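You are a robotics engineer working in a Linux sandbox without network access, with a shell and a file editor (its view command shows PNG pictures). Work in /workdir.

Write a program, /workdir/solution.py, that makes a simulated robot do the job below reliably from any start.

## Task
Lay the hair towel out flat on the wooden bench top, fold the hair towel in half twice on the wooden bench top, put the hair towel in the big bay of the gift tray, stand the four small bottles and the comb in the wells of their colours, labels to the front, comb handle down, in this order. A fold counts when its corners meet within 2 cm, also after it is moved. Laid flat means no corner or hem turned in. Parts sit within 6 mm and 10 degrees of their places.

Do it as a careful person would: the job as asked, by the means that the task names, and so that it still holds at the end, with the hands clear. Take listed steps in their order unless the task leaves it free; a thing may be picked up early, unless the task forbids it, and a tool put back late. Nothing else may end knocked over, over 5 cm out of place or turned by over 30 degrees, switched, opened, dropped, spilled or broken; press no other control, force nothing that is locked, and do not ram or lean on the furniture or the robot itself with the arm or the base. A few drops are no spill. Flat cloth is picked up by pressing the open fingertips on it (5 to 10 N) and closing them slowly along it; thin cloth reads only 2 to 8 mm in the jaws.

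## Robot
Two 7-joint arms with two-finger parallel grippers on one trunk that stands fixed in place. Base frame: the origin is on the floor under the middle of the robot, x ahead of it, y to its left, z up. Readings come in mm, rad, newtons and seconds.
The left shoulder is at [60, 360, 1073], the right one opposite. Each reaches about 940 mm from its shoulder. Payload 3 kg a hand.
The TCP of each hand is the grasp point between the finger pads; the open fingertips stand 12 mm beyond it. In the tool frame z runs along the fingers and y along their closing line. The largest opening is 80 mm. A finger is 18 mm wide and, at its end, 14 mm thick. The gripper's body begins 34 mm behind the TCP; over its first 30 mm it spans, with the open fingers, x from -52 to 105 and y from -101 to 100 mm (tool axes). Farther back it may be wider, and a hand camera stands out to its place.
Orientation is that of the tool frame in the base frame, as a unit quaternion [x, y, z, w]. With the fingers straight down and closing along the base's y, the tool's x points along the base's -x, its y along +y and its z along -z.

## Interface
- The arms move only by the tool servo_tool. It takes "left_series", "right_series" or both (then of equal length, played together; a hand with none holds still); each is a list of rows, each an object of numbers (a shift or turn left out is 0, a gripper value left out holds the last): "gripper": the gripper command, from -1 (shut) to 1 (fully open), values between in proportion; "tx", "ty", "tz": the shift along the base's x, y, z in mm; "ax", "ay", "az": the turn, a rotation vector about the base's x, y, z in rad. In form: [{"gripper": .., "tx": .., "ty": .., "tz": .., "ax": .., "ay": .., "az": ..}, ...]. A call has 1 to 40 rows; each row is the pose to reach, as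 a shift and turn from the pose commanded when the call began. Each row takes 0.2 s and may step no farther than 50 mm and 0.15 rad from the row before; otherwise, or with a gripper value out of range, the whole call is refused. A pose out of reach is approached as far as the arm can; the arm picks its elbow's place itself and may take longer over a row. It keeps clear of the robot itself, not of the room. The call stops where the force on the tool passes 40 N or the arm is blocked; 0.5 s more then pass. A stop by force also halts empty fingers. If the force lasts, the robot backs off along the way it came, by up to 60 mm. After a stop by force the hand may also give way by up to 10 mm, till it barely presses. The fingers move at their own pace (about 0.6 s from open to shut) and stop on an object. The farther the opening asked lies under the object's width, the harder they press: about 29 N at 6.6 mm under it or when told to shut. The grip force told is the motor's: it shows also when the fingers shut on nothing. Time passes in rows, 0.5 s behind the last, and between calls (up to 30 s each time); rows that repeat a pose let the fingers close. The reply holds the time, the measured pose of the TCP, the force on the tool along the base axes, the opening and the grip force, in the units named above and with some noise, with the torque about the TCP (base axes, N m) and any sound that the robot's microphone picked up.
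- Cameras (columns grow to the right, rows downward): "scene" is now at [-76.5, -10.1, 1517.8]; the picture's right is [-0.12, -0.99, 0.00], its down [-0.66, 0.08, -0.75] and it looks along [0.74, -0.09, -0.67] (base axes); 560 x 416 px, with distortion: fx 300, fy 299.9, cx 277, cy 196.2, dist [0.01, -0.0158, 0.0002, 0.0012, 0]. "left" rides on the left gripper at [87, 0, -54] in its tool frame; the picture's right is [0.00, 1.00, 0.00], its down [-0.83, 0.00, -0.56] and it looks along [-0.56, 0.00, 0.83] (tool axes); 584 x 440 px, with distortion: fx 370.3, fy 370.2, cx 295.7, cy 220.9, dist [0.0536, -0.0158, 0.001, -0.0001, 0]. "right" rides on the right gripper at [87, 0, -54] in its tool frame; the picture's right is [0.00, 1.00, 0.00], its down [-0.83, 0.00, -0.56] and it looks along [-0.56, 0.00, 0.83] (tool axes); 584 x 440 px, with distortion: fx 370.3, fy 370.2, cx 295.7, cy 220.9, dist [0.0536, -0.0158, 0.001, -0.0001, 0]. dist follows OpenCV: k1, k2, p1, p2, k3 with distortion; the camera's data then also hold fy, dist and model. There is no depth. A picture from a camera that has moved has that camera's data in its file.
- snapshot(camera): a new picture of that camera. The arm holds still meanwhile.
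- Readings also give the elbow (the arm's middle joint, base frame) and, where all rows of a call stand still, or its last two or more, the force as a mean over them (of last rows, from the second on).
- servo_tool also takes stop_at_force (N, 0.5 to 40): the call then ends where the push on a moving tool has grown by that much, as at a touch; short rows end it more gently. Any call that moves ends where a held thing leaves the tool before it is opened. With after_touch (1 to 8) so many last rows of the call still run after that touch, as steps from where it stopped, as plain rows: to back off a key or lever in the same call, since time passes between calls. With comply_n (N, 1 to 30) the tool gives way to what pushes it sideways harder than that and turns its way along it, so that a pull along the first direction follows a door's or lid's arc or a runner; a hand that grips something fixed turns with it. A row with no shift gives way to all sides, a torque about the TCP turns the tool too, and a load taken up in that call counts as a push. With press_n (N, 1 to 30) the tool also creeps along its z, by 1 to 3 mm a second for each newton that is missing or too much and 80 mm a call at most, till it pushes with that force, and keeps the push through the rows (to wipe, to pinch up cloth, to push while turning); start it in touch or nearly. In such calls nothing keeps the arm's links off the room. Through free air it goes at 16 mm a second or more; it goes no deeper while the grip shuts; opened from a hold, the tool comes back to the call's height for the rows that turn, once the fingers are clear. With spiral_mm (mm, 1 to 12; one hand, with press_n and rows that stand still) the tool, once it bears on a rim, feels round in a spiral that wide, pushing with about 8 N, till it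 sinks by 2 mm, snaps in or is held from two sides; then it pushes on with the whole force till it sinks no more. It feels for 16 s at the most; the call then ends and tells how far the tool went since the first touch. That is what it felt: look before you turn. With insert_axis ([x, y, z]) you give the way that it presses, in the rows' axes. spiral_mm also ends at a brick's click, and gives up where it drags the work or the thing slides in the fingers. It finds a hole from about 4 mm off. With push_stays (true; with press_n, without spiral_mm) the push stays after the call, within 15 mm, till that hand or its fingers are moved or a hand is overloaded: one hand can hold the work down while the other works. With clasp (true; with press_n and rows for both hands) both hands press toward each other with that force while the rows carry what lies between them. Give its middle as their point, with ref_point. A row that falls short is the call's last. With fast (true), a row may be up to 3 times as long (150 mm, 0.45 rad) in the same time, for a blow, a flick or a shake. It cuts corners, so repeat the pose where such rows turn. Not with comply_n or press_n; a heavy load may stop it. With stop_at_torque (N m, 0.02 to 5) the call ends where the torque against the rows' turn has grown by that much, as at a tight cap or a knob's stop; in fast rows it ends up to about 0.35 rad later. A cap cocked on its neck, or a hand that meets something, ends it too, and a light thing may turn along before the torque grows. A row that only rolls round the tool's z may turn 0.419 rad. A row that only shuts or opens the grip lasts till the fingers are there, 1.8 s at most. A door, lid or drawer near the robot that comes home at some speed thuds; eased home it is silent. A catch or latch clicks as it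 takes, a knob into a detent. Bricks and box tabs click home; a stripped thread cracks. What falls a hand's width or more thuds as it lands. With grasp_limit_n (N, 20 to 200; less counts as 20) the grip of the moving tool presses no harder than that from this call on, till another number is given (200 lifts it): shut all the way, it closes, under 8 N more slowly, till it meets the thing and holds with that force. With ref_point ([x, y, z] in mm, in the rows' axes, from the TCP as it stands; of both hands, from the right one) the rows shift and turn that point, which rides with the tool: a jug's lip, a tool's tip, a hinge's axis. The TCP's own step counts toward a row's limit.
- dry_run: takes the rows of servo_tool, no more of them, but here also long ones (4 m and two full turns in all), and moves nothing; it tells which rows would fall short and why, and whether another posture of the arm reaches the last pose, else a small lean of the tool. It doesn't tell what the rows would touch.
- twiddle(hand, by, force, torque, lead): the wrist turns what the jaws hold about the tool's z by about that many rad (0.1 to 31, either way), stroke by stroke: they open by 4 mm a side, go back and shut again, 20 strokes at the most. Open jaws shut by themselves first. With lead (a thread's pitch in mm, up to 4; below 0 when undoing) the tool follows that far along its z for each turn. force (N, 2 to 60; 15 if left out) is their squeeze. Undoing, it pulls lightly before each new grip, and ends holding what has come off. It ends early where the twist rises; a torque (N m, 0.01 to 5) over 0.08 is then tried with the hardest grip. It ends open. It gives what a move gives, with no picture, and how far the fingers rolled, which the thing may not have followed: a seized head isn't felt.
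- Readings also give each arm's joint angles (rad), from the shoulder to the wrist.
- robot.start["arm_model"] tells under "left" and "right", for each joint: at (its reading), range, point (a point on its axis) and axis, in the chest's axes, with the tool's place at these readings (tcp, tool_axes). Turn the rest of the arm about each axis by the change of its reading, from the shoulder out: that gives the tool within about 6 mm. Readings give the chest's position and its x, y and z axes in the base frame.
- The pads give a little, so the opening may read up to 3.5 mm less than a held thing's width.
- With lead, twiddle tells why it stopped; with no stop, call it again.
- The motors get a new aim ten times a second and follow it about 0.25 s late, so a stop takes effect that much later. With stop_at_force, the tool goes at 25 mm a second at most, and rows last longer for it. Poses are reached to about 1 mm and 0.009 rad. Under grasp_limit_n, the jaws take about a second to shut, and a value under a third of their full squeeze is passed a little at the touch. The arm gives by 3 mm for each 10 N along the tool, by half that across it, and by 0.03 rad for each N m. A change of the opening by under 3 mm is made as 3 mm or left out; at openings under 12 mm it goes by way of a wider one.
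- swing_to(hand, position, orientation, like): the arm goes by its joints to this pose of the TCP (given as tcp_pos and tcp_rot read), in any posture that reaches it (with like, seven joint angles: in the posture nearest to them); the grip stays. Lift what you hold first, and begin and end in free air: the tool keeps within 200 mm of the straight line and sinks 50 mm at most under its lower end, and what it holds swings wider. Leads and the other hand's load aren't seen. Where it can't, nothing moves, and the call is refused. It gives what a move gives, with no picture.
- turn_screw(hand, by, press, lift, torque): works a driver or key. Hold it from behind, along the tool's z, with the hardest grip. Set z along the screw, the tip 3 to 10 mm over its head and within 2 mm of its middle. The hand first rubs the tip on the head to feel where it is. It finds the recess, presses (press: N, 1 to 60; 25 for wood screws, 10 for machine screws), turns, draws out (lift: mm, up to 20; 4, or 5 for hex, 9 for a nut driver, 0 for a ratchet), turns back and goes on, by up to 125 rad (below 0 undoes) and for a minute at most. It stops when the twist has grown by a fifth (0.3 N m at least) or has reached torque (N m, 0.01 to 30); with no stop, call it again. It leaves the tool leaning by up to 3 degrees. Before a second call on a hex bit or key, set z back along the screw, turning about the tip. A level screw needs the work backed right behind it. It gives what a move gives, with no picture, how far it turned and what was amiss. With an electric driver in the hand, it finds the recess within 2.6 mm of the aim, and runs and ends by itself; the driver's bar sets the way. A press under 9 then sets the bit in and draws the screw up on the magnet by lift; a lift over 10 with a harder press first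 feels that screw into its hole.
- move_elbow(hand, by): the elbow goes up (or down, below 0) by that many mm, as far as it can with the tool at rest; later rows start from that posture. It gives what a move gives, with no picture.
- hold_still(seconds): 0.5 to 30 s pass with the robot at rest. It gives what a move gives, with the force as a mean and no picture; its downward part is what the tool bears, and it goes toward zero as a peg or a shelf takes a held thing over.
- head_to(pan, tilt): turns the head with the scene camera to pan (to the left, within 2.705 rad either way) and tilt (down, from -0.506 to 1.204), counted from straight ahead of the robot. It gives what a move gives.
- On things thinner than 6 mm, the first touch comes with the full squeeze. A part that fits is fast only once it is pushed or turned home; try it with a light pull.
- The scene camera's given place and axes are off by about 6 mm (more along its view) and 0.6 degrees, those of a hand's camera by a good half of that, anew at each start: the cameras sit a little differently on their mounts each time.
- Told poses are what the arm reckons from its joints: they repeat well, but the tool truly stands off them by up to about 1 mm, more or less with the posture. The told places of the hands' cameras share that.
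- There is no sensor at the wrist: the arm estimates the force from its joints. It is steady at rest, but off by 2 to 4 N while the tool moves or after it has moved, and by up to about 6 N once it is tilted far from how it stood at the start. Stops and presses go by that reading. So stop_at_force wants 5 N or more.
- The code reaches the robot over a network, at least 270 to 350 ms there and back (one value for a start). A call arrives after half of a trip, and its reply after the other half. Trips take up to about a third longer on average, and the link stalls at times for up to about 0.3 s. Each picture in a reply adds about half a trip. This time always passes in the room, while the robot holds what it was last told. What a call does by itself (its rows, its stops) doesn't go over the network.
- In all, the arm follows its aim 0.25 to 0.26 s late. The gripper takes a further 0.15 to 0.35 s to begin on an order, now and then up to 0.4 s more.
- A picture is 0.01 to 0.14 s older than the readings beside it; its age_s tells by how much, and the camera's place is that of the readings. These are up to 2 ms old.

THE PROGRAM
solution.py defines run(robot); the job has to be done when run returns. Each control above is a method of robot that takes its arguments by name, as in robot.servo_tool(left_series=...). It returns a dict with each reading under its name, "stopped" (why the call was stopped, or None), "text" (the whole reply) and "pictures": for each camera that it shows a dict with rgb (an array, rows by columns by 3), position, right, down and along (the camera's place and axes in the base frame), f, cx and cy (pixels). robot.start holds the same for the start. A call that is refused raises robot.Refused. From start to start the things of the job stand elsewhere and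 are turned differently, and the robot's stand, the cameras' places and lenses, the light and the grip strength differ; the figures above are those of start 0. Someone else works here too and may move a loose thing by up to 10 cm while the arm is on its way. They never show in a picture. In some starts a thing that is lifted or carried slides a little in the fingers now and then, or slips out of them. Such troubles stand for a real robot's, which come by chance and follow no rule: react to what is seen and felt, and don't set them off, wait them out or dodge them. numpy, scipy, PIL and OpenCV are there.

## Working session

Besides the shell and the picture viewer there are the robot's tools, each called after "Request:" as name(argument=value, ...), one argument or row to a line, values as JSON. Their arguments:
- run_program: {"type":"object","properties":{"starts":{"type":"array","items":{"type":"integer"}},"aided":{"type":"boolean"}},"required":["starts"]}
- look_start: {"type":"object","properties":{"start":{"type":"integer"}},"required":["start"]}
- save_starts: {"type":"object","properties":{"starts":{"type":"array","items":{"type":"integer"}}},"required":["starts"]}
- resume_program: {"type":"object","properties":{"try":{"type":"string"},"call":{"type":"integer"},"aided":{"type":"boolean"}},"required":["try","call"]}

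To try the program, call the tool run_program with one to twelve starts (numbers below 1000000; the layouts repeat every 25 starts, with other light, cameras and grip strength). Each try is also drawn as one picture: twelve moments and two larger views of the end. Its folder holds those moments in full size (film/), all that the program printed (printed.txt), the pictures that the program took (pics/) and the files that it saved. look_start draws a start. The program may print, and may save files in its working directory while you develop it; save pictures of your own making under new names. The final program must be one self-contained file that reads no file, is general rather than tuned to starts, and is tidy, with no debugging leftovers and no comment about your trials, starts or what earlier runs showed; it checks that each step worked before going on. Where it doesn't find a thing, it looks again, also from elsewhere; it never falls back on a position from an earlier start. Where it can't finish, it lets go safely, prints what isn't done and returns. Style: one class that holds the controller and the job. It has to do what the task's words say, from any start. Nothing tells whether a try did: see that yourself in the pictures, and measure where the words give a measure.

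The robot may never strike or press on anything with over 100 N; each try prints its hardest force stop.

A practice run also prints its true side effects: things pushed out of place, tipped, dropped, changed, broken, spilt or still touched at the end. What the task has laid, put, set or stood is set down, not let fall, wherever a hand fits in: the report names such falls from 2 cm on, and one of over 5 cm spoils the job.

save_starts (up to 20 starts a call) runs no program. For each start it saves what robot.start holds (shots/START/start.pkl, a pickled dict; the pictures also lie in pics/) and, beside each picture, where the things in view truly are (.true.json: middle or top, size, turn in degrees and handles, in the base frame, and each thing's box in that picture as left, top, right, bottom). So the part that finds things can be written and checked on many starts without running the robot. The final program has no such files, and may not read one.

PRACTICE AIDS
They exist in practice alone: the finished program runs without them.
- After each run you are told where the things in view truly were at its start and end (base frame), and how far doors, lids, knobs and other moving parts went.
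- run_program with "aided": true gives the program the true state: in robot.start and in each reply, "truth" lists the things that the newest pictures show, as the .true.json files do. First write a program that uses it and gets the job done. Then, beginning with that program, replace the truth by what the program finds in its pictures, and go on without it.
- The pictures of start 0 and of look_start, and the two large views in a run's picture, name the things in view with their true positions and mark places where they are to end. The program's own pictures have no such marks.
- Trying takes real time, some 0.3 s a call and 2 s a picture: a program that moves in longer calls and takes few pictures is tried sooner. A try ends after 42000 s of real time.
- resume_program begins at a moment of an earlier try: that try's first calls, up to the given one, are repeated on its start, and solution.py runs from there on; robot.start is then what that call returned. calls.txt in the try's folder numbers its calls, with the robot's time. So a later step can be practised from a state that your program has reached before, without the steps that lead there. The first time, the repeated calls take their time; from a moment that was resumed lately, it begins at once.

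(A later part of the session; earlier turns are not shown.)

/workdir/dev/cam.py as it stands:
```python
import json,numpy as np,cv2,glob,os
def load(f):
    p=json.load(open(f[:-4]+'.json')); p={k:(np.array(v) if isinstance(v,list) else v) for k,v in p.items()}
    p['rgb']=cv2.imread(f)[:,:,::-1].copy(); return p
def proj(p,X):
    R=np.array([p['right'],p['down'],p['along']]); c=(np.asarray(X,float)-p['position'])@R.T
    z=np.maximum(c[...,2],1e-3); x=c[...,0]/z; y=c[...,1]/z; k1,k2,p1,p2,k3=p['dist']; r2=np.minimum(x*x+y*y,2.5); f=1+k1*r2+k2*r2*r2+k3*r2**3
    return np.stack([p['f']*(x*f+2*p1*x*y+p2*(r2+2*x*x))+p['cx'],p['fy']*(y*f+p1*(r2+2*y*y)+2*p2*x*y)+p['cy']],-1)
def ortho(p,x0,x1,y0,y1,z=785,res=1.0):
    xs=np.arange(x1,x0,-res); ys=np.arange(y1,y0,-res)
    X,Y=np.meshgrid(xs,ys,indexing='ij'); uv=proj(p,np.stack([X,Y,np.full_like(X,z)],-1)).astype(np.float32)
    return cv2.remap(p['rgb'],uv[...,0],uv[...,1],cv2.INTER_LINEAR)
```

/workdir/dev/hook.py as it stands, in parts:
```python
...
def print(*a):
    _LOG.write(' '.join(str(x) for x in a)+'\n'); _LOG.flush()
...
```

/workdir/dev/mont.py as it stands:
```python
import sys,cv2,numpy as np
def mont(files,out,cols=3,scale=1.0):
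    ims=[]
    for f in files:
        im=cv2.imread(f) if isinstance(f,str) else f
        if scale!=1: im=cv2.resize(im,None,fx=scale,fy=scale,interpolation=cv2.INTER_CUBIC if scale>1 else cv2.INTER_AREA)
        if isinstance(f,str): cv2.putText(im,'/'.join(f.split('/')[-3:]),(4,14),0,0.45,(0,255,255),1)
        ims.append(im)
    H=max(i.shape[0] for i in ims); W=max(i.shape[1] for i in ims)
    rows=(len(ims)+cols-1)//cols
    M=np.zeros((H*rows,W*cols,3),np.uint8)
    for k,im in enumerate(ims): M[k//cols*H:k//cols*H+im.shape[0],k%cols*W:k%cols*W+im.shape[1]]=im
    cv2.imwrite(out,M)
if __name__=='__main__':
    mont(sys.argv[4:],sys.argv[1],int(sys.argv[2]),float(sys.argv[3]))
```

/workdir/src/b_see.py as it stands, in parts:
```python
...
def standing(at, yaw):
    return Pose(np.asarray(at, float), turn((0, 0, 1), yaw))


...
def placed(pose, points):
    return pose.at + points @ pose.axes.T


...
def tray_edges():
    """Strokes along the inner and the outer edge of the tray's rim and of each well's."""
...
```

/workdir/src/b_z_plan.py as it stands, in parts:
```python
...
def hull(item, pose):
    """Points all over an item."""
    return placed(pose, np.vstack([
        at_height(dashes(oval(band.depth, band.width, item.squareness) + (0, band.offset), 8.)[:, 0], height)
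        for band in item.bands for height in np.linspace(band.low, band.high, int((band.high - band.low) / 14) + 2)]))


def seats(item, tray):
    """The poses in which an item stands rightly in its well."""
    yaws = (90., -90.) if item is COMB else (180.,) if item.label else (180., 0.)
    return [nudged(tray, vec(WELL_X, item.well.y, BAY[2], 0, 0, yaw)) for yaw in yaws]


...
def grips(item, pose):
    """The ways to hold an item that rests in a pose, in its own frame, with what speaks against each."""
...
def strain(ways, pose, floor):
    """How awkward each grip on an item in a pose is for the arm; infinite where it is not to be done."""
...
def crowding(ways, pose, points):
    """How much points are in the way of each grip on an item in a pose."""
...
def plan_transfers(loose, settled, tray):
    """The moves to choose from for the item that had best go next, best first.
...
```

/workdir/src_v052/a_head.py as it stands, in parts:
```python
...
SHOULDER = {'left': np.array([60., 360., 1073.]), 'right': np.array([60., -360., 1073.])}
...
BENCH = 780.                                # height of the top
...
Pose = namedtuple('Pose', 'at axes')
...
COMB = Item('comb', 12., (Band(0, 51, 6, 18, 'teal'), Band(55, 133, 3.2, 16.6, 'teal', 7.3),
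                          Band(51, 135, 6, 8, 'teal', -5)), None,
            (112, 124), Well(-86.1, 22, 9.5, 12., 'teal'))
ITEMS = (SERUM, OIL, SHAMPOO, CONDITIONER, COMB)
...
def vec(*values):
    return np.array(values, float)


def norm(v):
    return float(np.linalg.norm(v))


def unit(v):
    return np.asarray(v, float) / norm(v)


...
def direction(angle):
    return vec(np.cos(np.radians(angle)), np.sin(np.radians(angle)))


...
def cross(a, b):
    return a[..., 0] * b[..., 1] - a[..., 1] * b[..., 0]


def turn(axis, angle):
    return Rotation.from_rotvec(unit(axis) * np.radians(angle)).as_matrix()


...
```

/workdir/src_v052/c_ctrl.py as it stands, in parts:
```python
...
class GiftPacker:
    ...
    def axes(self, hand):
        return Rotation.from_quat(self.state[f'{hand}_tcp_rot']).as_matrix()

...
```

```bash
cd /workdir && grep -A100 DROPPED runs/053_start650/log.txt | cut -c1-250 | head -90
```

```text
DROPPED at [641.7, -514.1, 937.8]
#140 t289 transfer  -> !! dropped for practice | w 80.0 0.0 | 
Standing the things in their wells: dropped for practice.
  traysupport 0.62
#150 t312 measure_tray [] -> None | w 80.0 80.0 | 
  not kept comb [0.4, 1.4, -0.0] 0.00
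  search comb [604.0, -555.0, 800.2] [0.9, 0.4, -0.1] -94.32 0.66
  inspect comb [604.0, -554.7, 803.0] [52.8, 20.9, -7.8] -158.33 0.45 0.00 0.00 | T [666.0, -527.0] z780.0 y112.0 t96
  inspect comb [603.7, -554.5, 803.0] [52.8, 20.9, -7.7] -158.44 0.48 0.00 0.00 | T [666.0, -527.0] z780.0 y112.0 t96
PLAN comb 189.48 24.60 [-7.3, 3.3, 111.0] [[705.7, -510.6, 795.3] 21.60 [-7.2, -2.8] None] [[621.9, -113.5, 790.3] 180.00 [0.0, 0.0] None]
  hover comb [-0.6, -0.1, 0.1] 0.00 0.80 | T [734.0, -594.0] z780.0 y85.0 t90
#164 t341 transfer  -> !! the comb is not where it was | w 80.0 39.0 | 
Standing the things in their wells: the comb is not where it was.
  traysupport 0.62
#174 t364 measure_tray [] -> None | w 80.0 80.0 | 
  not kept comb [0.5, -0.5, 2.4] 0.00
  search comb [665.8, -591.4, 783.4] [1.0, -0.1, -0.0] -125.32 0.71
  inspect comb [666.3, -591.4, 784.2] [57.1, -5.1, -0.4] 173.11 0.70 0.00 0.00 | T [734.0, -594.0] z780.0 y85.0 t90
  inspect comb [666.4, -591.3, 784.1] [57.1, -5.1, -0.3] 175.12 0.70 0.00 0.00 | T [734.0, -594.0] z780.0 y85.0 t90
PLAN comb 197.49 24.60 [-9.2, 3.3, 112.0] [[778.2, -598.1, 792.7] 174.87 [-0.3, 0.0] None] [[620.7, -113.4, 792.2] 0.00 [0.0, 0.0] None]
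  hover comb [-1.9, 0.3, 0.0] 0.30 0.83 | T [734.0, -594.0] z780.0 y85.0 t90
  shut 24.10 24.60 23.90 [-0.2, 0.5, 0.5]
  held comb [-0.0, -0.3, 0.7] [-0.0, 0.1, -0.6] 0.54 slid [5.4, -0.9, -2.6] [-0.0, 0.2, 1.8] 0.52 [666.0, -591.2, 829.2] 24.10 | T [734.0, -594.0] z825.0 y85.0 t90
  held comb [-0.3, -0.5, 0.5] [0.1, 0.2, -0.4] 0.21 slid [4.1, -3.4, -2.7] [0.1, 0.3, 1.8] 0.22 [657.1, -470.9, 831.1] 24.10 | T [717.0, -503.0] z827.0 y59.0 t90
#197 t416 transfer  -> None | w 80.0 37.1 | 
  inspect comb [732.6, -110.2, 783.9] [-57.3, 0.2, 0.2] 179.96 0.71 0.00 0.00 | T [666.0, -114.0] z780.0 y-90.0 t90
  inspect comb [732.5, -110.3, 784.0] [-57.3, 0.2, 0.3] 179.04 0.71 0.00 0.00 | T [666.0, -114.0] z780.0 y-90.0 t90
PLAN comb 95.03 24.60 [-11.3, 3.3, 112.1] [[620.5, -113.2, 796.0] 179.78 [37.2, -0.1] None] [[819.0, -435.6, 895.1] 92.96 [4.2, 52.6] None]
   #212 twist right servo_tool [1.29, 0.974, -1.061, 2.087, -1.166, -0.414, -1.152] [620.1, -114.0, 812.7] [207.9, -106.8, 1216.9]
  hover comb [-1.1, -0.3, 0.0] 0.54 1.00 | T [666.0, -114.0] z780.0 y-90.0 t90
  shut 24.10 24.60 24.10 [0.1, -0.8, -0.1]
   #216 twist right servo_tool [1.225, 0.778, -0.979, 2.117, -1.251, -0.286, -1.213] [620.8, -112.8, 845.4] [210.8, -144.1, 1266.0]
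  held comb [-0.0, -1.5, -2.2] [0.0, 0.9, -0.2] 0.49 slid [-0.2, -1.5, -3.0] [0.0, 0.9, 0.1] 0.50 [732.8, -109.7, 833.8] 24.10 | T [666.0, -113.0] z829.0 y-91.0 t90
  held comb [-0.5, -0.3, -2.1] [0.2, 0.7, 0.1] 0.47 slid [-0.9, -0.1, -2.5] [0.2, 0.7, 0.1] 0.47 [774.2, -201.5, 839.4] 24.10 | T [709.0, -192.0] z829.0 y-107.0 t78
   #220 right hand out of reach, approached as far as the arm can: row 4 (row 4: joint 5, 6 at its end (1 is at the shoulder); short by 10.0 mm and 0.017 rad)
#224 t474 transfer  -> !! the right hand fell short of [ 819. -435.  943.] | w 80.0 37.1 | 
Standing the things in their wells: the right hand fell short of [ 819. -435.  943.].
   #226 twist right servo_tool [1.306, 0.665, -1.096, 1.766, -2.489, -0.478, -0.003] [619.8, -114.0, 975.0] [190.1, -162.9, 1299.1]
   #227 right hand out of reach, approached as far as the arm can: row 2 (row 2: joint 5, 6 at its end (1 is at the shoulder); short by 6.0 mm and 0.157 rad)
   #227 twist right servo_tool [1.077, 0.592, -0.782, 1.628, -2.864, -0.569, 0.298] [620.4, -114.0, 978.2] [217.9, -189.1, 1302.2]
   #228 right hand out of reach, approached as far as the arm can: row 1 (row 1: joint 5, 6 at its end (1 is at the shoulder); short by 16.0 mm and 0.122 rad)
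Standing the things in their wells: the right hand fell short of [ 584. -551. 1120.].
   #231 right hand out of reach, approached as far as the arm can: row 1 (row 1: joint 5, 6 at its end (1 is at the shoulder); short by 7.0 mm and 0.105 rad)
   #232 right hand out of reach, approached as far as the arm can: row 1 (row 1: joint 5, 6 at its end (1 is at the shoulder); short by 11.0 mm and 0.122 rad)
#232 t488 measure_tray [] -> !! the right hand fell short of [ 630. -338. 1124.] | w 80.0 79.8 | 
Standing the things in their wells: the right hand fell short of [ 630. -338. 1124.].
   #235 right hand out of reach, approached as far as the arm can: row 1 (row 1: joint 5, 6 at its end (1 is at the shoulder); short by 7.0 mm and 0.105 rad)
   #236 right hand out of reach, approached as far as the arm can: row 1 (row 1: joint 5, 6 at its end (1 is at the shoulder); short by 11.0 mm and 0.14 rad)
#236 t494 measure_tray [] -> !! the right hand fell short of [ 630. -338. 1124.] | w 80.0 79.8 | 
Standing the things in their wells: the right hand fell short of [ 630. -338. 1124.].
   #239 right hand out of reach, approached as far as the arm can: row 1 (row 1: joint 5, 6 at its end (1 is at the shoulder); short by 7.0 mm and 0.105 rad)
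   #240 right hand out of reach, approached as far as the arm can: row 1 (row 1: joint 5, 6 at its end (1 is at the shoulder); short by 11.0 mm and 0.122 rad)
#240 t499 measure_tray [] -> !! the right hand fell short of [ 630. -338. 1124.] | w 80.0 79.8 | 
Standing the things in their wells: the right hand fell short of [ 630. -338. 1124.].
   #243 right hand out of reach, approached as far as the arm can: row 1 (row 1: joint 5, 6 at its end (1 is at the shoulder); short by 8.0 mm and 0.105 rad)
   #244 right hand out of reach, approached as far as the arm can: row 1 (row 1: joint 5, 6 at its end (1 is at the shoulder); short by 11.0 mm and 0.122 rad)
#244 t505 measure_tray [] -> !! the right hand fell short of [ 630. -338. 1124.] | w 80.0 79.8 | 
Standing the things in their wells: the right hand fell short of [ 630. -338. 1124.].
   #247 right hand out of reach, approached as far as the arm can: row 1 (row 1: joint 5, 6 at its end (1 is at the shoulder); short by 7.0 mm and 0.105 rad)
   #248 right hand out of reach, approached as far as the arm can: row 1 (row 1: joint 5, 6 at its end (1 is at the shoulder); short by 10.0 mm and 0.122 rad)
#248 t511 measure_tray [] -> !! the right hand fell short of [ 630. -338. 1124.] | w 80.0 79.8 | 
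Standing the things in their wells: the right hand fell short of [ 630. -338. 1124.].
   #251 right hand out of reach, approached as far as the arm can: row 1 (row 1: joint 5, 6 at its end (1 is at the shoulder); short by 7.0 mm and 0.105 rad)
   #252 right hand out of reach, approached as far as the arm can: row 1 (row 1: joint 5, 6 at its end (1 is at the shoulder); short by 10.0 mm and 0.122 rad)
#252 t517 measure_tray [] -> !! the right hand fell short of [ 630. -338. 1124.] | w 80.0 79.8 | 
Standing the things in their wells: the right hand fell short of [ 630. -338. 1124.].
   #255 right hand out of reach, approached as far as the arm can: row 1 (row 1: joint 5, 6 at its end (1 is at the shoulder); short by 8.0 mm and 0.105 rad)
   #256 right hand out of reach, approached as far as the arm can: row 1 (row 1: joint 5, 6 at its end (1 is at the shoulder); short by 11.0 mm and 0.14 rad)
#256 t522 measure_tray [] -> !! the right hand fell short of [ 630. -338. 1124.] | w 80.0 79.8 | 
Standing the things in their wells: the right hand fell short of [ 630. -338. 1124.].
   #259 right hand out of reach, approached as far as the arm can: row 1 (row 1: joint 5, 6 at its end (1 is at the shoulder); short by 8.0 mm and 0.105 rad)
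   #260 right hand out of reach, approached as far as the arm can: row 1 (row 1: joint 5, 6 at its end (1 is at the shoulder); short by 11.0 mm and 0.122 rad)
#260 t528 measure_tray [] -> !! the right hand fell short of [ 630. -338. 1124.] | w 80.0 79.8 | 
Standing the things in their wells: the right hand fell short of [ 630. -338. 1124.].
   #263 right hand out of reach, approached as far as the arm can: row 1 (row 1: joint 5, 6 at its end (1 is at the shoulder); short by 8.0 mm and 0.105 rad)
   #264 right hand out of reach, approached as far as the arm can: row 1 (row 1: joint 5, 6 at its end (1 is at the shoulder); short by 10.0 mm and 0.122 rad)
#264 t534 measure_tray [] -> !! the right hand fell short of [ 630. -338. 1124.] | w 80.0 79.8 | 
Standing the things in their wells: the right hand fell short of [ 630. -338. 1124.].
   #267 right hand out of reach, approached as far as the arm can: row 1 (row 1: joint 5, 6 at its end (1 is at the shoulder); short by 8.0 mm and 0.105 rad)
   #268 right hand out of reach, approached as far as the arm can: row 1 (row 1: joint 5, 6 at its end (1 is at the shoulder); short by 10.0 mm and 0.122 rad)
#268 t540 measure_tray [] -> !! the right hand fell short of [ 630. -338. 1124.] | w 80.0 79.8 | 
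Standing the things in their wells: the right hand fell short of [ 630. -338. 1124.].
   #271 right hand out of reach, approached as far as the arm can: row 1 (row 1: joint 5, 6 at its end (1 is at the shoulder); short by 8.0 mm and 0.105 rad)
   #272 right hand out of reach, approached as far as the arm can: row 1 (row 1: joint 5, 6 at its end (1 is at the shoulder); short by 10.0 mm and 0.122 rad)
#272 t546 measure_tray [] -> !! the right hand fell short of [ 630. -338. 1124.] | w 80.0 79.8 | 
Standing the things in their wells: the right hand fell short of [ 630. -338. 1124.].
   #275 right hand out of reach, approached as far as the arm can: row 1 (row 1: joint 5, 6 at its end (1 is at the shoulder); short by 8.0 mm and 0.105 rad)
   #276 right hand out of reach, approached as far as the arm can: row 1 (row 1: joint 5, 6 at its end (1 is at the shoulder); short by 11.0 mm and 0.14 rad)
#276 t552 measure_tray [] -> !! the right hand fell short of [ 630. -338. 1124.] | w 80.0 79.8 | 
Standing the things in their wells: the right hand fell short of [ 630. -338. 1124.].
```

```bash
cd /workdir && grep -A400 DROPPED runs/053_start645/log.txt | grep -v "traysupport\|measure_tray\|twist" | cut -c1-250 | head -60; echo; grep -A400 DROPPED runs/053_start649/log.txt | grep -v "traysupport\|measure_tray\|twist" | cut -c1-250 | sed -n '22,60p;95,125p'
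```

```text
DROPPED at [641.7, -415.9, 937.5]
#212 t456 transfer  -> !! dropped for practice | w 80.0 0.0 | 
Standing the things in their wells: dropped for practice.
  not kept comb [-0.6, 0.6, -0.0] 0.00
  search comb [609.8, -443.5, 787.7] [1.0, 0.3, -0.1] 119.19 0.58
  inspect comb [606.5, -445.5, 801.6] [54.8, 15.1, -7.0] -164.60 0.46 0.00 0.00 | T [672.0, -424.0] z780.0 y106.0 t96
  inspect comb [606.2, -445.7, 802.1] [54.8, 15.2, -7.1] -164.60 0.46 0.00 0.00 | T [672.0, -424.0] z780.0 y106.0 t96
PLAN comb 189.30 24.60 [-7.4, 3.3, 111.1] [[712.4, -412.9, 795.7] 15.46 [-6.9, -1.9] None] [[622.5, -15.3, 790.4] 180.00 [0.0, 0.0] None]
  hover comb [-0.7, -0.7, 0.1] 0.32 0.80 | T [672.0, -424.0] z780.0 y106.0 t96
  shut 23.80 24.60 31.80 [-0.1, -0.1, -0.1]
  held comb [-0.6, -0.1, -4.6] [0.3, -0.6, 1.2] 0.24 slid [-0.4, -0.1, -4.4] [0.2, -0.6, 0.5] 0.22 [606.1, -445.7, 845.4] 23.80 | T [672.0, -424.0] z823.0 y105.0 t96
  held comb [-0.5, -0.0, -4.2] [0.6, -0.5, 1.2] 0.28 slid [-6.5, -6.6, -5.2] [0.5, -0.4, 1.6] 0.24 [621.4, -420.0, 844.1] 23.80 | T [666.0, -367.0] z827.0 y136.0 t93
   #244 stopped stopped in row 20 (right hand): the force on the tool changed by as much as was asked; the commanded pose now 
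#245 t529 transfer  -> None | w 80.0 36.8 | 
  inspect comb [731.2, -12.6, 783.0] [-57.3, 0.3, 1.2] -179.65 0.69 0.00 0.00 | T [664.0, -16.0] z780.0 y-90.0 t90
  inspect comb [730.7, -12.8, 783.2] [-57.3, 0.3, 1.0] 179.63 0.68 0.00 0.00 | T [664.0, -16.0] z780.0 y-90.0 t90
PLAN comb 59.41 24.60 [-10.1, 3.3, 112.2] [[618.7, -15.5, 795.2] 179.69 [36.5, -0.2] None] [[829.8, -337.2, 896.2] 89.68 [0.3, 52.5] None]
  hover comb [-1.5, 1.2, 0.0] 0.46 0.97 | T [664.0, -16.0] z780.0 y-90.0 t90
  shut 24.00 24.60 32.50 [-0.1, 0.4, 0.7]
  held comb [0.0, 2.7, -0.5] [0.0, -0.9, 0.2] 0.41 slid [-1.3, 2.9, -2.8] [0.1, -0.9, 1.8] 0.42 [731.1, -13.2, 833.0] 24.00 | T [664.0, -16.0] z831.0 y-89.0 t90
  held comb [0.8, 2.8, 0.6] [-0.2, -0.6, -0.1] 0.44 slid [-0.8, 1.1, -6.2] [-0.0, 1.1, -1.0] 0.02 [774.6, -107.3, 840.0] 24.00 | T [710.0, -96.0] z832.0 y-106.0 t77
  held comb [2.6, 0.8, -0.0] [-0.8, -0.1, -0.0] 0.44 slid [2.7, 0.6, -3.8] [-0.8, 0.5, -0.0] 0.28 [833.6, -327.1, 820.0] 24.00 | T [831.0, -326.0] z819.0 y180.0 t2
  tray [833.4, -323.9, 784.0] 0.47
  down [-0.1, -1.8, 1.2] [-0.20 1.40 4.60]
#272 t590 transfer  -> None | w 80.0 37.0 | 
  inspect comb [827.0, -333.1, 783.9] [-0.7, 3.3, 57.2] -80.16 0.22 0.00 0.00 | T [829.0, -324.0] z784.0 y180.0 t3
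  inspect comb [833.0, -329.7, 784.0] [-2.8, 3.9, 57.1] -89.92 0.39 0.00 0.00 | T [829.0, -324.0] z784.0 y180.0 t3
  inspect comb [827.8, -332.8, 783.9] [-1.1, 3.3, 57.2] -80.73 0.23 0.00 0.00 | T [829.0, -324.0] z784.0 y180.0 t3
  inspect serum [834.0, -293.8, 784.0] [-1.3, 0.6, 57.3] 177.37 0.51 12.65 -2.32 | T [833.0, -292.0] z784.0 y179.0 t0
  inspect hair oil [834.4, -258.8, 784.0] [-1.4, 0.7, 57.3] 179.78 0.40 19.93 0.10 | T [833.0, -258.0] z784.0 y179.0 t0
  inspect conditioner [834.9, -212.9, 783.9] [-1.0, -0.7, 57.3] -178.74 0.62 0.00 0.00 | T [834.0, -213.0] z784.0 y-91.0 t0
  inspect shampoo [832.9, -165.3, 783.6] [-0.4, -0.4, 57.3] -179.11 0.49 0.00 0.00 | T [832.0, -165.0] z784.0 y-90.0 t0
  inspect comb [832.0, -329.8, 784.0] [0.4, 3.7, 57.2] 89.20 0.47 0.00 0.00 | T [829.0, -324.0] z784.0 y180.0 t3
  inspect comb [828.0, -333.1, 783.9] [-1.2, 3.4, 57.2] -80.43 0.22 0.00 0.00 | T [829.0, -324.0] z784.0 y180.0 t3
  inspect serum [834.1, -293.8, 784.0] [-1.1, 0.6, 57.3] 176.30 0.52 12.10 -3.38 | T [833.0, -292.0] z784.0 y179.0 t0
  inspect hair oil [834.3, -258.5, 784.0] [-1.3, 0.5, 57.3] -179.39 0.40 19.36 0.93 | T [833.0, -258.0] z784.0 y179.0 t0
  inspect conditioner [835.9, -212.8, 783.5] [-1.4, -0.8, 57.3] -178.80 0.62 0.00 0.00 | T [834.0, -213.0] z784.0 y-91.0 t0
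  inspect shampoo [833.1, -165.1, 783.5] [-0.4, -0.3, 57.3] -178.40 0.47 0.00 0.00 | T [832.0, -165.0] z784.0 y-90.0 t0
  inspect comb [836.6, -329.2, 784.0] [-1.8, 3.6, 57.2] 90.95 0.37 0.00 0.00 | T [829.0, -324.0] z784.0 y180.0 t3
  inspect comb [826.1, -335.1, 783.9] [-0.3, 4.1, 57.2] -77.92 0.15 0.00 0.00 | T [829.0, -324.0] z784.0 y180.0 t3
  inspect serum [833.9, -292.9, 784.0] [-0.9, -0.1, 57.3] 178.68 0.58 16.20 -1.00 | T [833.0, -292.0] z784.0 y179.0 t0
  inspect hair oil [834.9, -260.0, 784.0] [-1.8, 1.5, 57.3] 177.25 0.38 19.40 -2.43 | T [833.0, -258.0] z784.0 y179.0 t0
  inspect conditioner [835.1, -212.7, 783.9] [-1.0, -0.8, 57.3] -178.80 0.63 0.00 0.00 | T [834.0, -213.0] z784.0 y-91.0 t0
  inspect shampoo [833.1, -165.2, 783.5] [-0.3, -0.3, 57.3] -178.16 0.48 0.00 0.00 | T [832.0, -165.0] z784.0 y-90.0 t0
  search comb [809.6, -339.5, 788.0] [0.0, 0.0, 1.0] -148.00 0.21
  inspect comb [810.6, -343.4, 788.0] [0.9, 2.1, 57.3] 68.51 0.11 0.00 0.00 | T [829.0, -324.0] z784.0 y180.0 t3
  hunt comb [831.5, -328.4, 784.0] [-0.0, 0.0, 1.0] 0.38
  inspect comb [833.8, -329.5, 783.8] [1.1, 4.8, 57.1] 101.37 0.21 0.00 0.00 | T [829.0, -324.0] z784.0 y180.0 t3
PLAN comb 5.47 6.00 [0.0, -5.0, 124.0] [[841.0, -318.2, 907.2] 11.59 [6.3, -3.3] None] [[838.1, -327.1, 908.0] -0.32 [7.5, -0.0] None]
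  hover comb [-1.7, -2.1, 0.2] 0.03 1.00 | T [829.0, -324.0] z784.0 y180.0 t3
#379 t780 transfer  -> !! the comb is not where it was | w 80.0 20.4 | 
Standing the things in their wells: the comb is not where it was.
  inspect comb [834.5, -328.0, 783.8] [0.9, 4.3, 57.1] 102.98 0.17 0.00 0.00 | T [829.0, -324.0] z784.0 y180.0 t3
  hunt comb [832.2, -327.8, 784.0] [-0.0, 0.0, 1.0] 0.38
  inspect comb [832.9, -329.6, 783.8] [1.3, 5.0, 57.1] 100.93 0.21 0.00 0.00 | T [829.0, -324.0] z784.0 y180.0 t3
PLAN comb 12.84 6.00 [0.0, -5.0, 124.0] [[840.7, -317.9, 907.1] 12.08 [28.1, 1.1] None] [[838.2, -327.0, 908.0] -0.32 [30.0, -0.2] None]
  hover comb [-5.6, -0.6, 0.2] 0.10 0.82 | T [829.0, -324.0] z784.0 y180.0 t3
  shut 7.20 6.00 31.80 [-0.3, -0.2, 0.9]
  held comb [0.3, -3.0, 0.3] [-0.4, 0.7, -0.1] 0.14 slid [0.1, -1.3, -5.6] [0.4, -0.2, 0.0] 0.07 [832.1, -330.0, 828.5] 6.00 | T [830.0, -327.0] z830.0 y-169.0 t6
  held comb [-0.9, -1.4, 0.1] [0.1, -0.2, 0.0] 0.09 slid [0.9, 1.8, -4.4] [0.6, -1.5, 0.0] 0.04 [833.3, -327.5, 827.7] 6.00 | T [829.0, -328.0] z829.0 y-175.0 t3

  inspect hair oil [835.8, -256.5, 784.0] [-2.1, 0.8, 57.3] 176.09 0.40 19.31 -4.17 | T [834.0, -255.0] z784.0 y178.0 t0
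  inspect conditioner [835.0, -209.8, 783.0] [-1.0, -0.4, 57.3] -178.86 0.72 0.00 0.00 | T [834.0, -210.0] z784.0 y-90.0 t0
  inspect shampoo [832.9, -161.3, 783.5] [-0.3, -0.4, 57.3] -177.95 0.59 0.00 0.00 | T [833.0, -162.0] z784.0 y-88.0 t0
END 240 [] | T [838.0, -324.0] z784.0 y1.0 t0
  inspect comb [834.2, -324.1, 784.0] [0.1, 0.3, 57.3] -89.81 0.44 0.00 0.00 | T [838.0, -324.0] z784.0 y1.0 t0
  hover comb [0.3, -0.4, 0.0] 0.48 1.00 | T [838.0, -324.0] z784.0 y1.0 t0
  shut 5.90 6.00 31.90 [-0.1, 0.1, 0.7]
DROPPED at [724.8, -378.8, 939.2]
  search comb [683.4, -400.7, 781.4] [0.9, -0.5, -0.0] 78.80 0.58
  inspect comb [683.2, -401.2, 782.6] [49.0, -29.7, -0.6] 148.70 0.75 0.00 0.00 | T [742.0, -434.0] z780.0 y58.0 t90
  inspect comb [682.6, -401.5, 783.6] [49.0, -29.7, -0.5] 148.60 0.74 0.00 0.00 | T [742.0, -434.0] z780.0 y58.0 t90
PLAN comb 190.07 24.60 [-9.5, 3.3, 111.9] [[780.0, -456.8, 792.1] -31.24 [-0.4, 0.3] None] [[619.1, -13.8, 792.5] 180.00 [0.0, 0.0] None]
  hover comb [0.6, -1.4, -0.0] 0.42 0.80 | T [742.0, -434.0] z780.0 y58.0 t90
  shut 23.80 24.60 32.30 [-1.0, -0.1, -0.6]
  held comb [-0.2, -0.3, -1.5] [-0.0, -0.0, 1.1] 0.45 slid [-0.9, 0.0, -3.1] [-0.0, 0.0, 2.1] 0.40 [682.4, -402.4, 828.5] 23.80 | T [742.0, -434.0] z820.0 y59.0 t88
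  held comb [0.0, -0.2, -1.4] [-0.0, -0.0, 1.0] 0.42 slid [-0.2, -0.1, -1.9] [-0.0, -0.3, -0.6] 0.36 [644.6, -392.6, 830.4] 23.80 | T [712.0, -389.0] z822.0 y91.0 t87
#277 t562 transfer  -> None | w 80.1 36.7 | 
  inspect comb [731.1, -10.0, 783.1] [-57.3, 0.1, 0.6] 179.98 0.72 0.00 0.00 | T [665.0, -13.0] z780.0 y-90.0 t90
  inspect comb [730.8, -10.1, 783.7] [-57.3, 0.0, 0.9] 179.51 0.71 0.00 0.00 | T [665.0, -13.0] z780.0 y-90.0 t90
PLAN comb 60.59 24.60 [-10.2, 3.3, 112.2] [[618.8, -13.3, 795.7] 179.96 [36.6, -0.0] None] [[830.5, -334.1, 896.2] 90.26 [-0.2, 52.5] None]
  hover comb [-1.4, 0.9, 0.0] 0.59 1.00 | T [665.0, -13.0] z780.0 y-90.0 t90
  shut 23.80 24.60 32.20 [-0.4, -0.3, 0.6]
  held comb [-0.0, 0.8, -0.5] [0.0, 0.3, 0.3] 0.46 slid [-1.1, 0.8, -1.7] [0.0, 0.3, 1.2] 0.49 [731.1, -10.4, 833.4] 23.80 | T [665.0, -13.0] z830.0 y-91.0 t90
  held comb [0.1, 0.6, 0.1] [0.1, 0.1, 0.5] 0.50 slid [-0.9, 2.1, -2.4] [0.0, -0.3, 0.2] 0.25 [774.9, -103.0, 840.3] 23.80 | T [711.0, -92.0] z832.0 y-107.0 t77
  held comb [-0.4, 2.5, -0.0] [0.3, -0.4, -0.0] 0.49 slid [-0.7, 1.8, -6.0] [0.4, -0.7, -0.0] 0.31 [833.7, -324.2, 818.5] 23.80 | T [830.0, -319.0] z818.0 y179.0 t3
  tray [833.9, -323.7, 784.0] 0.40
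   #303 stopped stopped in row 10 (right hand): the force on the tool changed by as much as was asked; the commanded pose now 
  down [0.6, 0.4, 23.9] [-0.40 1.30 -0.80]
  held comb [0.3, 0.7, 0.0] [0.1, -0.4, -0.0] 0.45 slid [0.2, 0.9, -6.0] [0.1, -1.4, -0.0] 0.30 [833.3, -323.0, 820.0] 23.80 | T [830.0, -320.0] z820.0 y180.0 t3
  tray [834.2, -323.2, 784.0] 0.36
   #306 stopped stopped in row 9 (right hand): the force on the tool changed by as much as was asked; the commanded pose now l
  down [-0.3, 0.8, 23.9] [0.70 0.60 0.10]
  held comb [0.4, 0.4, 0.0] [-0.1, -0.3, -0.0] 0.49 slid [0.4, 0.9, -5.8] [-0.1, -0.9, -0.0] 0.33 [834.8, -323.1, 820.2] 23.80 | T [831.0, -320.0] z820.0 y180.0 t2
  tray [834.4, -323.3, 784.0] 0.36
   #309 stopped stopped in row 10 (right hand): the force on the tool changed by as much as was asked; the commanded pose now 
  down [0.0, 0.3, 23.9] [0.70 1.00 0.00]
#313 t642 transfer  -> !! the comb does not go in | w 80.1 36.7 | 
Standing the things in their wells: the comb does not go in.
  inspect comb [732.0, -9.3, 783.3] [-57.3, 0.0, 0.9] 179.96 0.72 0.00 0.00 | T [666.0, -12.0] z780.0 y-90.0 t90
  hunt comb [780.0, -23.7, 781.3] [-1.0, -0.1, 0.0] 0.74
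  inspect comb [780.1, -24.3, 783.2] [-57.2, -3.1, 0.9] -176.88 0.72 0.00 0.00 | T [714.0, -31.0] z780.0 y-87.0 t90
  inspect comb [780.0, -24.5, 783.3] [-57.2, -3.1, 0.9] -176.87 0.73 0.00 0.00 | T [714.0, -31.0] z780.0 y-87.0 t90
PLAN comb 188.92 24.60 [-7.5, 3.3, 112.1] [[668.4, -34.0, 792.4] 183.15 [-0.9, -0.0] None] [[548.9, -14.4, 790.5] 180.00 [0.0, 0.0] None]
  hover comb [-0.5, 1.4, 0.0] 0.50 0.80 | T [714.0, -31.0] z780.0 y-87.0 t90
  shut 23.80 24.60 31.90 [-0.4, 0.2, -0.2]
  held comb [-0.1, 1.6, -0.0] [-0.0, -0.0, -0.1] 0.47 slid [0.6, 1.0, -1.0] [-0.0, 0.3, -0.5] 0.19 [779.6, -24.6, 828.9] 23.80 | T [714.0, -31.0] z825.0 y-87.0 t90
  held comb [-0.0, 1.7, -0.3] [0.0, -0.2, 0.0] 0.53 slid [1.0, 1.3, -0.1] [-0.0, 0.1, -0.7] 0.28 [708.3, -16.6, 828.3] 23.80 | T [642.0, -21.0] z825.0 y-88.0 t90
   #442 stopped stopped in row 20 (right hand): the force on the tool changed by as much as was asked; the commanded pose now 
#443 t938 transfer  -> None | w 80.1 36.7 | 
  inspect comb [661.7, -10.6, 783.3] [-57.3, -0.0, 0.7] -179.91 0.73 0.00 0.00 | T [595.0, -14.0] z780.0 y-90.0 t90
  inspect comb [661.7, -10.6, 783.2] [-57.3, -0.0, 0.8] -179.97 0.72 0.00 0.00 | T [595.0, -14.0] z780.0 y-90.0 t90
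PLAN comb 60.87 24.60 [-10.5, 3.3, 112.1] [[549.7, -13.9, 795.2] 180.02 [36.7, 0.0] None] [[830.4, -334.7, 896.1] 90.25 [-0.2, 52.5] None]
  hover comb [-1.3, 1.1, 0.0] 0.58 1.00 | T [595.0, -14.0] z780.0 y-90.0 t90
  shut 24.00 24.60 32.00 [0.1, 0.9, 0.3]
  held comb [0.0, 0.8, 0.5] [-0.0, 0.2, 0.0] 0.48 slid [-1.0, 0.8, -0.9] [0.0, 0.2, 1.1] 0.47 [661.7, -10.4, 834.8] 24.00 | T [596.0, -14.0] z832.0 y-90.0 t90
  held comb [0.3, 0.9, 0.7] [0.1, 0.1, 0.4] 0.51 slid [-1.0, 2.1, -2.6] [0.1, -0.3, 0.5] 0.26 [707.9, -82.3, 836.9] 24.00 | T [643.0, -75.0] z830.0 y-102.0 t81
  held comb [0.6, -1.1, -0.0] [0.1, 0.1, -0.0] 0.51 slid [0.6, -0.9, -6.4] [0.1, -0.3, -0.0] 0.31 [833.3, -324.4, 820.0] 24.00 | T [830.0, -324.0] z820.0 y180.0 t1
  tray [834.5, -323.3, 784.0] 0.32
  down [0.6, -0.5, 0.2] [0.50 -1.50 2.90]
#470 t997 transfer  -> None | w 80.1 37.0 | 
  inspect comb [834.8, -323.9, 784.0] [-0.4, -0.1, 57.3] 90.20 0.60 0.00 0.00 | T [832.0, -324.0] z784.0 y-179.0 t0
  inspect comb [834.7, -324.3, 784.0] [-0.4, 0.0, 57.3] 90.00 0.59 0.00 0.00 | T [832.0, -324.0] z784.0 y-179.0 t0
  inspect serum [834.7, -288.9, 784.0] [-1.1, -0.3, 57.3] -177.94 0.68 12.68 1.81 | T [834.0, -290.0] z784.0 y-178.0 t0
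  inspect hair oil [835.8, -255.6, 784.0] [-1.9, 0.4, 57.3] 178.09 0.42 18.32 -2.16 | T [834.0, -255.0] z784.0 y178.0 t0
  inspect conditioner [834.5, -209.6, 783.2] [-0.8, -0.4, 57.3] -178.69 0.71 0.00 0.00 | T [834.0, -210.0] z784.0 y-90.0 t0
  inspect shampoo [839.4, -164.7, 783.2] [-3.8, 1.6, 57.2] -177.98 0.43 0.00 0.00 | T [833.0, -161.0] z784.0 y-88.0 t0
END 495 [] | T [832.0, -324.0] z784.0 y-179.0 t0
  inspect comb [835.0, -323.9, 784.0] [-0.6, 0.0, 57.3] 89.80 0.58 0.00 0.00 | T [832.0, -324.0] z784.0 y-179.0 t0
  hover comb [1.2, -0.6, 0.0] 0.58 1.00 | T [832.0, -324.0] z784.0 y-179.0 t0
  shut 5.90 6.00 31.90 [-0.2, -0.0, 0.1]
```

```bash
cd /workdir && grep -A400 DROPPED runs/053_start645/log.txt | grep -v "traysupport\|twist" | cut -c1-230 | sed -n '62,125p'; echo; grep -A400 DROPPED runs/053_start649/log.txt | grep -v "traysupport\|measure_tray\|twist" | cut -c1-250 | sed -n '126,150p'
```

```text
  held comb [-0.9, -1.4, 0.1] [0.1, -0.2, 0.0] 0.09 slid [0.9, 1.8, -4.4] [0.6, -1.5, 0.0] 0.04 [833.3, -327.5, 827.7] 6.00 | T [829.0, -328.0] z829.0 y-175.0 t3
   #415 stopped stopped in row 11 (right hand): the force on the tool changed by as much as was asked; the commanded pose now 
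#416 t858 transfer  -> !! the comb has slid in the fingers | w 80.0 19.0 | 
Standing the things in their wells: the comb has slid in the fingers.
#426 t879 measure_tray [] -> None | w 80.0 80.0 | 
  inspect comb [837.1, -335.4, 784.0] [-4.5, 7.7, 56.6] -84.86 0.24 0.00 0.00 | T [834.0, -328.0] z785.0 y-173.0 t4
#442 t913 measure_tray [] -> None | w 80.0 80.0 | 
PLAN comb 3.74 6.00 [0.0, -5.0, 124.0] [[822.4, -319.3, 906.2] 5.41 [4.5, -7.7] None] [[831.6, -329.4, 908.0] 8.75 [0.0, 0.0] None]
  hover comb [-1.7, -1.6, 0.1] 0.12 1.00 | T [834.0, -328.0] z785.0 y-173.0 t4
  shut 4.20 6.00 32.00 [0.2, 0.1, -0.0]
#447 t923 transfer  -> !! the fingers missed the comb | w 80.0 19.2 | 
Standing the things in their wells: the fingers missed the comb.
#457 t944 measure_tray [] -> None | w 80.0 80.0 | 
  inspect comb [833.8, -328.5, 784.0] [-0.1, 2.8, 57.2] -81.29 0.39 0.00 0.00 | T [834.0, -327.0] z785.0 y-173.0 t2
#473 t979 measure_tray [] -> None | w 80.0 80.0 | 
  inspect comb [835.2, -327.3, 784.0] [1.9, 2.2, 57.2] 97.27 0.43 0.00 0.00 | T [834.0, -327.0] z785.0 y-173.0 t2
#485 t1004 measure_tray [] -> None | w 80.0 80.0 | 
  inspect serum [830.3, -293.1, 784.0] [0.8, 2.2, 57.3] -172.52 0.51 11.70 -2.12 | T [832.0, -292.0] z785.0 y-173.0 t2
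#497 t1030 measure_tray [] -> None | w 80.0 80.0 | 
  inspect hair oil [826.4, -257.7, 784.0] [-0.5, 1.5, 57.3] -170.84 0.40 20.75 -0.50 | T [827.0, -257.0] z785.0 y-173.0 t2
  inspect conditioner [824.2, -214.9, 780.6] [-1.1, 2.0, 57.3] -172.05 0.44 0.00 0.00 | T [821.0, -214.0] z785.0 y-82.0 t2
  inspect shampoo [816.3, -166.1, 781.2] [-0.9, 1.4, 57.3] -175.06 0.38 0.00 0.00 | T [814.0, -165.0] z785.0 y-82.0 t2
#517 t1067 measure_tray [] -> None | w 80.0 80.0 | 
END 517 ['shampoo', 'conditioner'] | T [834.0, -327.0] z785.0 y-173.0 t2

DROPPED at [766.2, -356.4, 941.2]
  search comb [744.8, -420.5, 776.6] [-0.9, -0.4, 0.1] -57.99 0.58
  inspect comb [741.9, -422.4, 782.3] [-52.9, -20.8, 7.6] 21.99 0.37 0.00 0.00 | T [678.0, -445.0] z780.0 y112.0 t85
  inspect comb [741.6, -422.4, 782.5] [-52.8, -20.9, 7.6] 21.46 0.36 0.00 0.00 | T [678.0, -445.0] z780.0 y112.0 t85
PLAN comb 87.27 24.60 [0.0, 3.3, 124.0] [[626.1, -464.5, 799.0] 21.55 [20.8, 8.2] None] [[817.4, -324.2, 907.0] 86.78 [3.9, -60.1] None]
  hover comb [1.9, -0.2, -0.2] 0.05 1.00 | T [678.0, -445.0] z780.0 y112.0 t85
#522 t1087 transfer  -> !! the comb is not where it was | w 80.1 38.5 | 
Standing the things in their wells: the comb is not where it was.
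  inspect comb [741.8, -422.4, 782.5] [-52.9, -20.7, 7.8] 21.62 0.38 0.00 0.00 | T [678.0, -445.0] z780.0 y112.0 t85
PLAN comb 87.53 24.60 [0.0, 3.3, 124.0] [[626.2, -464.1, 799.4] 21.35 [20.7, 8.0] None] [[818.0, -323.6, 907.0] 86.88 [4.0, -60.0] None]
  hover comb [-0.4, -0.7, 0.1] 0.04 1.00 | T [678.0, -445.0] z780.0 y112.0 t85
#542 t1128 transfer  -> !! the comb is not where it was | w 80.1 38.5 | 
Standing the things in their wells: the comb is not where it was.
  inspect comb [741.3, -422.3, 783.1] [-52.8, -20.8, 7.7] 21.39 0.40 0.00 0.00 | T [678.0, -445.0] z780.0 y112.0 t85
PLAN comb 87.44 24.60 [0.0, 3.3, 124.0] [[625.8, -464.3, 799.7] 21.52 [20.7, 8.2] None] [[818.0, -323.7, 907.0] 86.93 [4.0, -60.0] None]
  hover comb [0.3, -0.6, -0.0] 0.07 1.00 | T [678.0, -445.0] z780.0 y112.0 t85
  shut 24.20 24.60 31.90 [2.1, 0.9, -0.2]
   #565 stopped stopped in row 1 (right hand): the force on the tool passed its limit at 40 N (the readings are from after the
   #567 stopped stopped in row 1 (right hand): the force on the tool changed by as much as was asked; the commanded pose now l
#568 t1179 transfer  -> !! stopped in row 1 (right hand): the force on the tool passed  | w 80.1 37.0 | 
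Standing the things in their wells: stopped in row 1 (right hand): the force on the tool passed its limit at 40 N (the readings are from after the stop); the commanded pose is now the measured one.
  inspect comb [743.0, -423.5, 782.5] [-53.1, -20.3, 7.4] 21.53 0.42 0.00 0.00 | T [680.0, -445.0] z780.0 y111.0 t85
   #588 stopped stopped in row 7 (right hand): the force on the tool changed by as much as was asked; the commanded pose now l
  drag [701.4, -439.5, 803.3] [701.3, -439.3, 802.5] 90.0 [50.0, -3.3, -0.0] [1.40 -0.10 0.50] | T [680.0, -445.0] z780.0 y111.0 t85
  dragged [751.0, -443.1, 800.0] [-1.80 -0.20 4.50]
```

View /workdir/runs/053_start645/film.png

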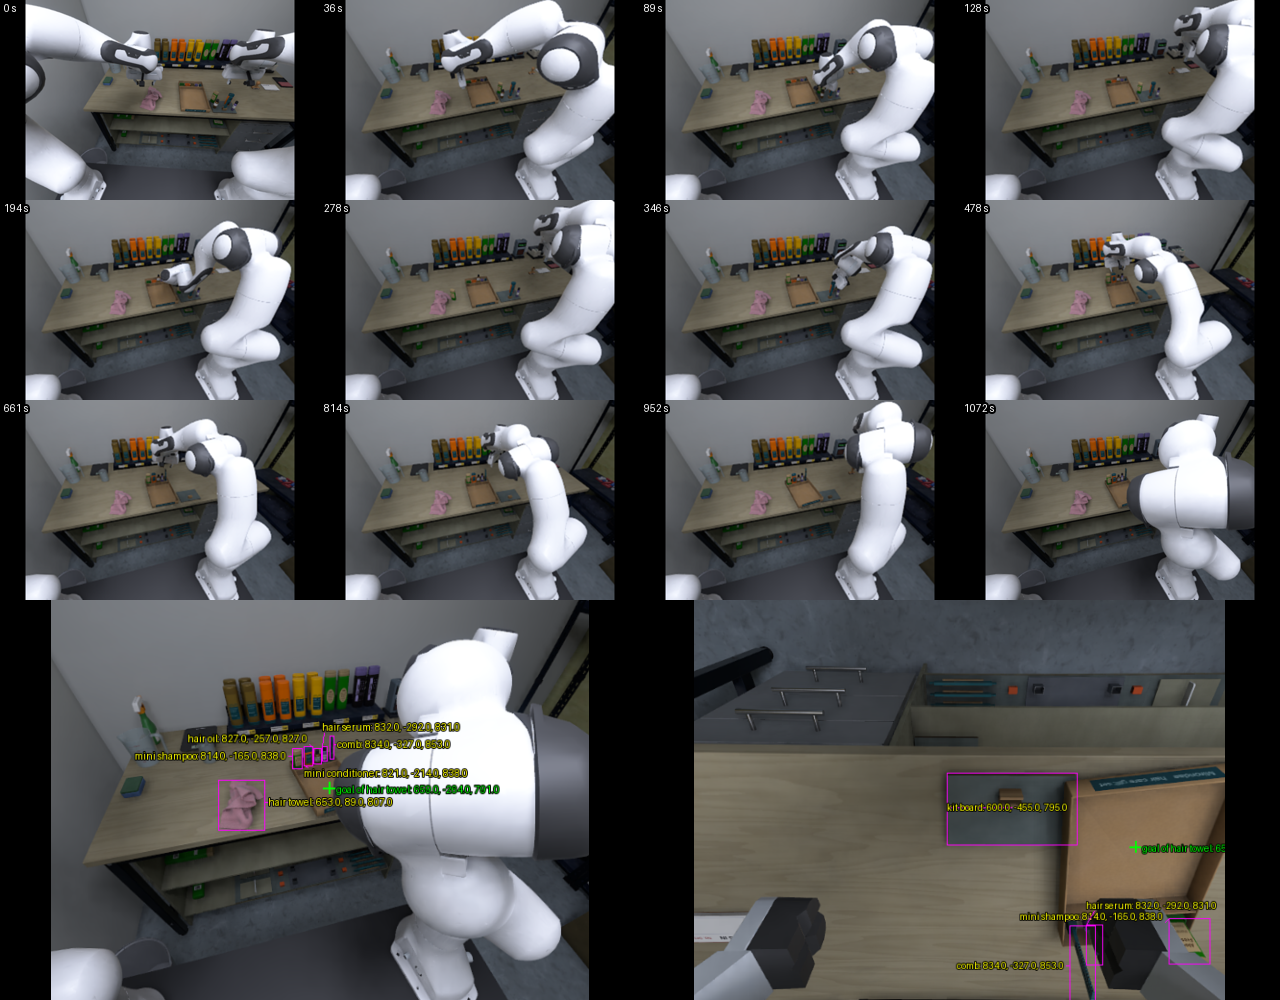

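```bash
cd /workdir && cat > /tmp/p.py <<'E'
exec(open('dev/lib.py').read())
def bend(at,axes):
    z=axes[:,2]; S=SHOULDER['right']; o=vec(*unit((at-207*z-S)[:2]),0)
    w=at-207*z-88*unit(o-(o@z)*z)-S; D=norm(w); o=vec(*unit(w[:2]),0)
    dip=np.arcsin(-w[2]/D)+np.arccos(min(1,(D*D+393**2-327**2)/(2*D*393)))+np.radians(12)
    m=-np.sin(dip)*o-np.cos(dip)*vec(0,0,1)
    return np.degrees(np.arcsin(z@m)).round(),np.degrees(np.arcsin(z@np.cross((0,0,1),o))).round()
level=turn((0,1,0),90)
for y0 in (-50,-150,-250):
  tray=standing((705,y0-90,BENCH),0)
  fixed=np.vstack([placed(tray, tray_edges()[::2, 0])] + [hull(item, seats(item, tray)[0]) for item in ITEMS[:4]])
  for x in (-40,0,30,60):
    out=[]
    for ang in (135,150,165,180):
        spot=placed(tray,vec(x,228,0))
        p=Pose(spot+vec(*(-67*direction(ang)),3),turn((0,0,1),ang)@level)
        t=plan_transfers({COMB:p},set(ITEMS[:4]),tray)[0]
        w=grips(COMB,p); v=(p.axes@w.axes)[:,2,2]<-0.99
        st=(w.cost+strain(w,p,BENCH+10)+crowding(w,p,fixed))[v].min()
        out.append('%d: c%.0f %s put%.0f'%(ang,t.cost,tuple(map(int,bend(placed(p,t.grip.at),p.axes@t.grip.axes))),st))
    print(y0,x,' | '.join(out))
E
python3 /tmp/p.py
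```

```text
-50 -40 135: c58 (39, -37) put54 | 150: c58 (25, -37) put54 | 165: c58 (11, -32) put54 | 180: c58 (-1, -25) put54
-50 0 135: c59 (41, -37) put55 | 150: c58 (27, -36) put54 | 165: c58 (13, -32) put54 | 180: c58 (2, -24) put54
-50 30 135: c70 (44, -37) putinf | 150: c58 (29, -36) put62 | 165: c58 (15, -31) put56 | 180: c58 (4, -23) put54Traceback (most recent call last):
  File "/tmp/p.py", line 17, in <module>
    t=plan_transfers({COMB:p},set(ITEMS[:4]),tray)[0]
      ~~~~~~~~~~~~~~~~~~~~~~~~~~~~~~~~~~~~~~~~~~~~^^^
IndexError: list index out of range
```

```bash
cd /workdir && sed -i 's/(-40,0,30,60)/(-110,-40,0,30)/; s/t=plan_transfers({COMB:p},set(ITEMS\[:4\]),tray)\[0\]/t=plan_transfers({COMB:p},set(ITEMS[:4]),tray)\n        if not t: out.append("none"); continue\n        t=t[0]/' /tmp/p.py; python3 /tmp/p.py
```

```text
-50 -110 135: c58 (36, -37) put54 | 150: c58 (23, -37) put54 | 165: c58 (9, -34) put54 | 180: c58 (-4, -27) put54
-50 -40 135: c58 (39, -37) put54 | 150: c58 (25, -37) put54 | 165: c58 (11, -32) put54 | 180: c58 (-1, -25) put54
-50 0 135: c59 (41, -37) put55 | 150: c58 (27, -36) put54 | 165: c58 (13, -32) put54 | 180: c58 (2, -24) put54
-50 30 135: c70 (44, -37) putinf | 150: c58 (29, -36) put62 | 165: c58 (15, -31) put56 | 180: c58 (4, -23) put54
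-150 -110 135: c62 (25, -37) put54 | 150: c62 (11, -36) put54 | 165: c62 (-3, -32) put54 | 180: c62 (-15, -24) put54
-150 -40 135: c62 (27, -37) put54 | 150: c62 (13, -35) put54 | 165: c62 (0, -30) put54 | 180: c62 (-11, -21) put54
-150 0 135: c62 (29, -37) put54 | 150: c62 (15, -35) put54 | 165: c62 (2, -29) put54 | 180: c63 (-8, -20) put54
-150 30 135: c62 (31, -37) put54 | 150: c62 (17, -34) put54 | 165: c62 (4, -28) put54 | 180: c63 (-6, -19) put54
-250 -110 135: c94 (15, -37) put54 | 150: c94 (0, -35) put54 | 165: c94 (-14, -28) put54 | 180: c96 (-26, -18) put54
-250 -40 135: c94 (17, -37) put54 | 150: c94 (3, -33) put54 | 165: c94 (-10, -26) put54 | 180: c96 (-21, -16) put54
-250 0 135: c94 (18, -37) put54 | 150: c94 (5, -33) put54 | 165: c94 (-8, -25) put54 | 180: c96 (-17, -15) put54
-250 30 135: c94 (20, -37) put54 | 150: c94 (7, -32) put54 | 165: c94 (-5, -24) put54 | 180: c97 (-14, -14) put54
```

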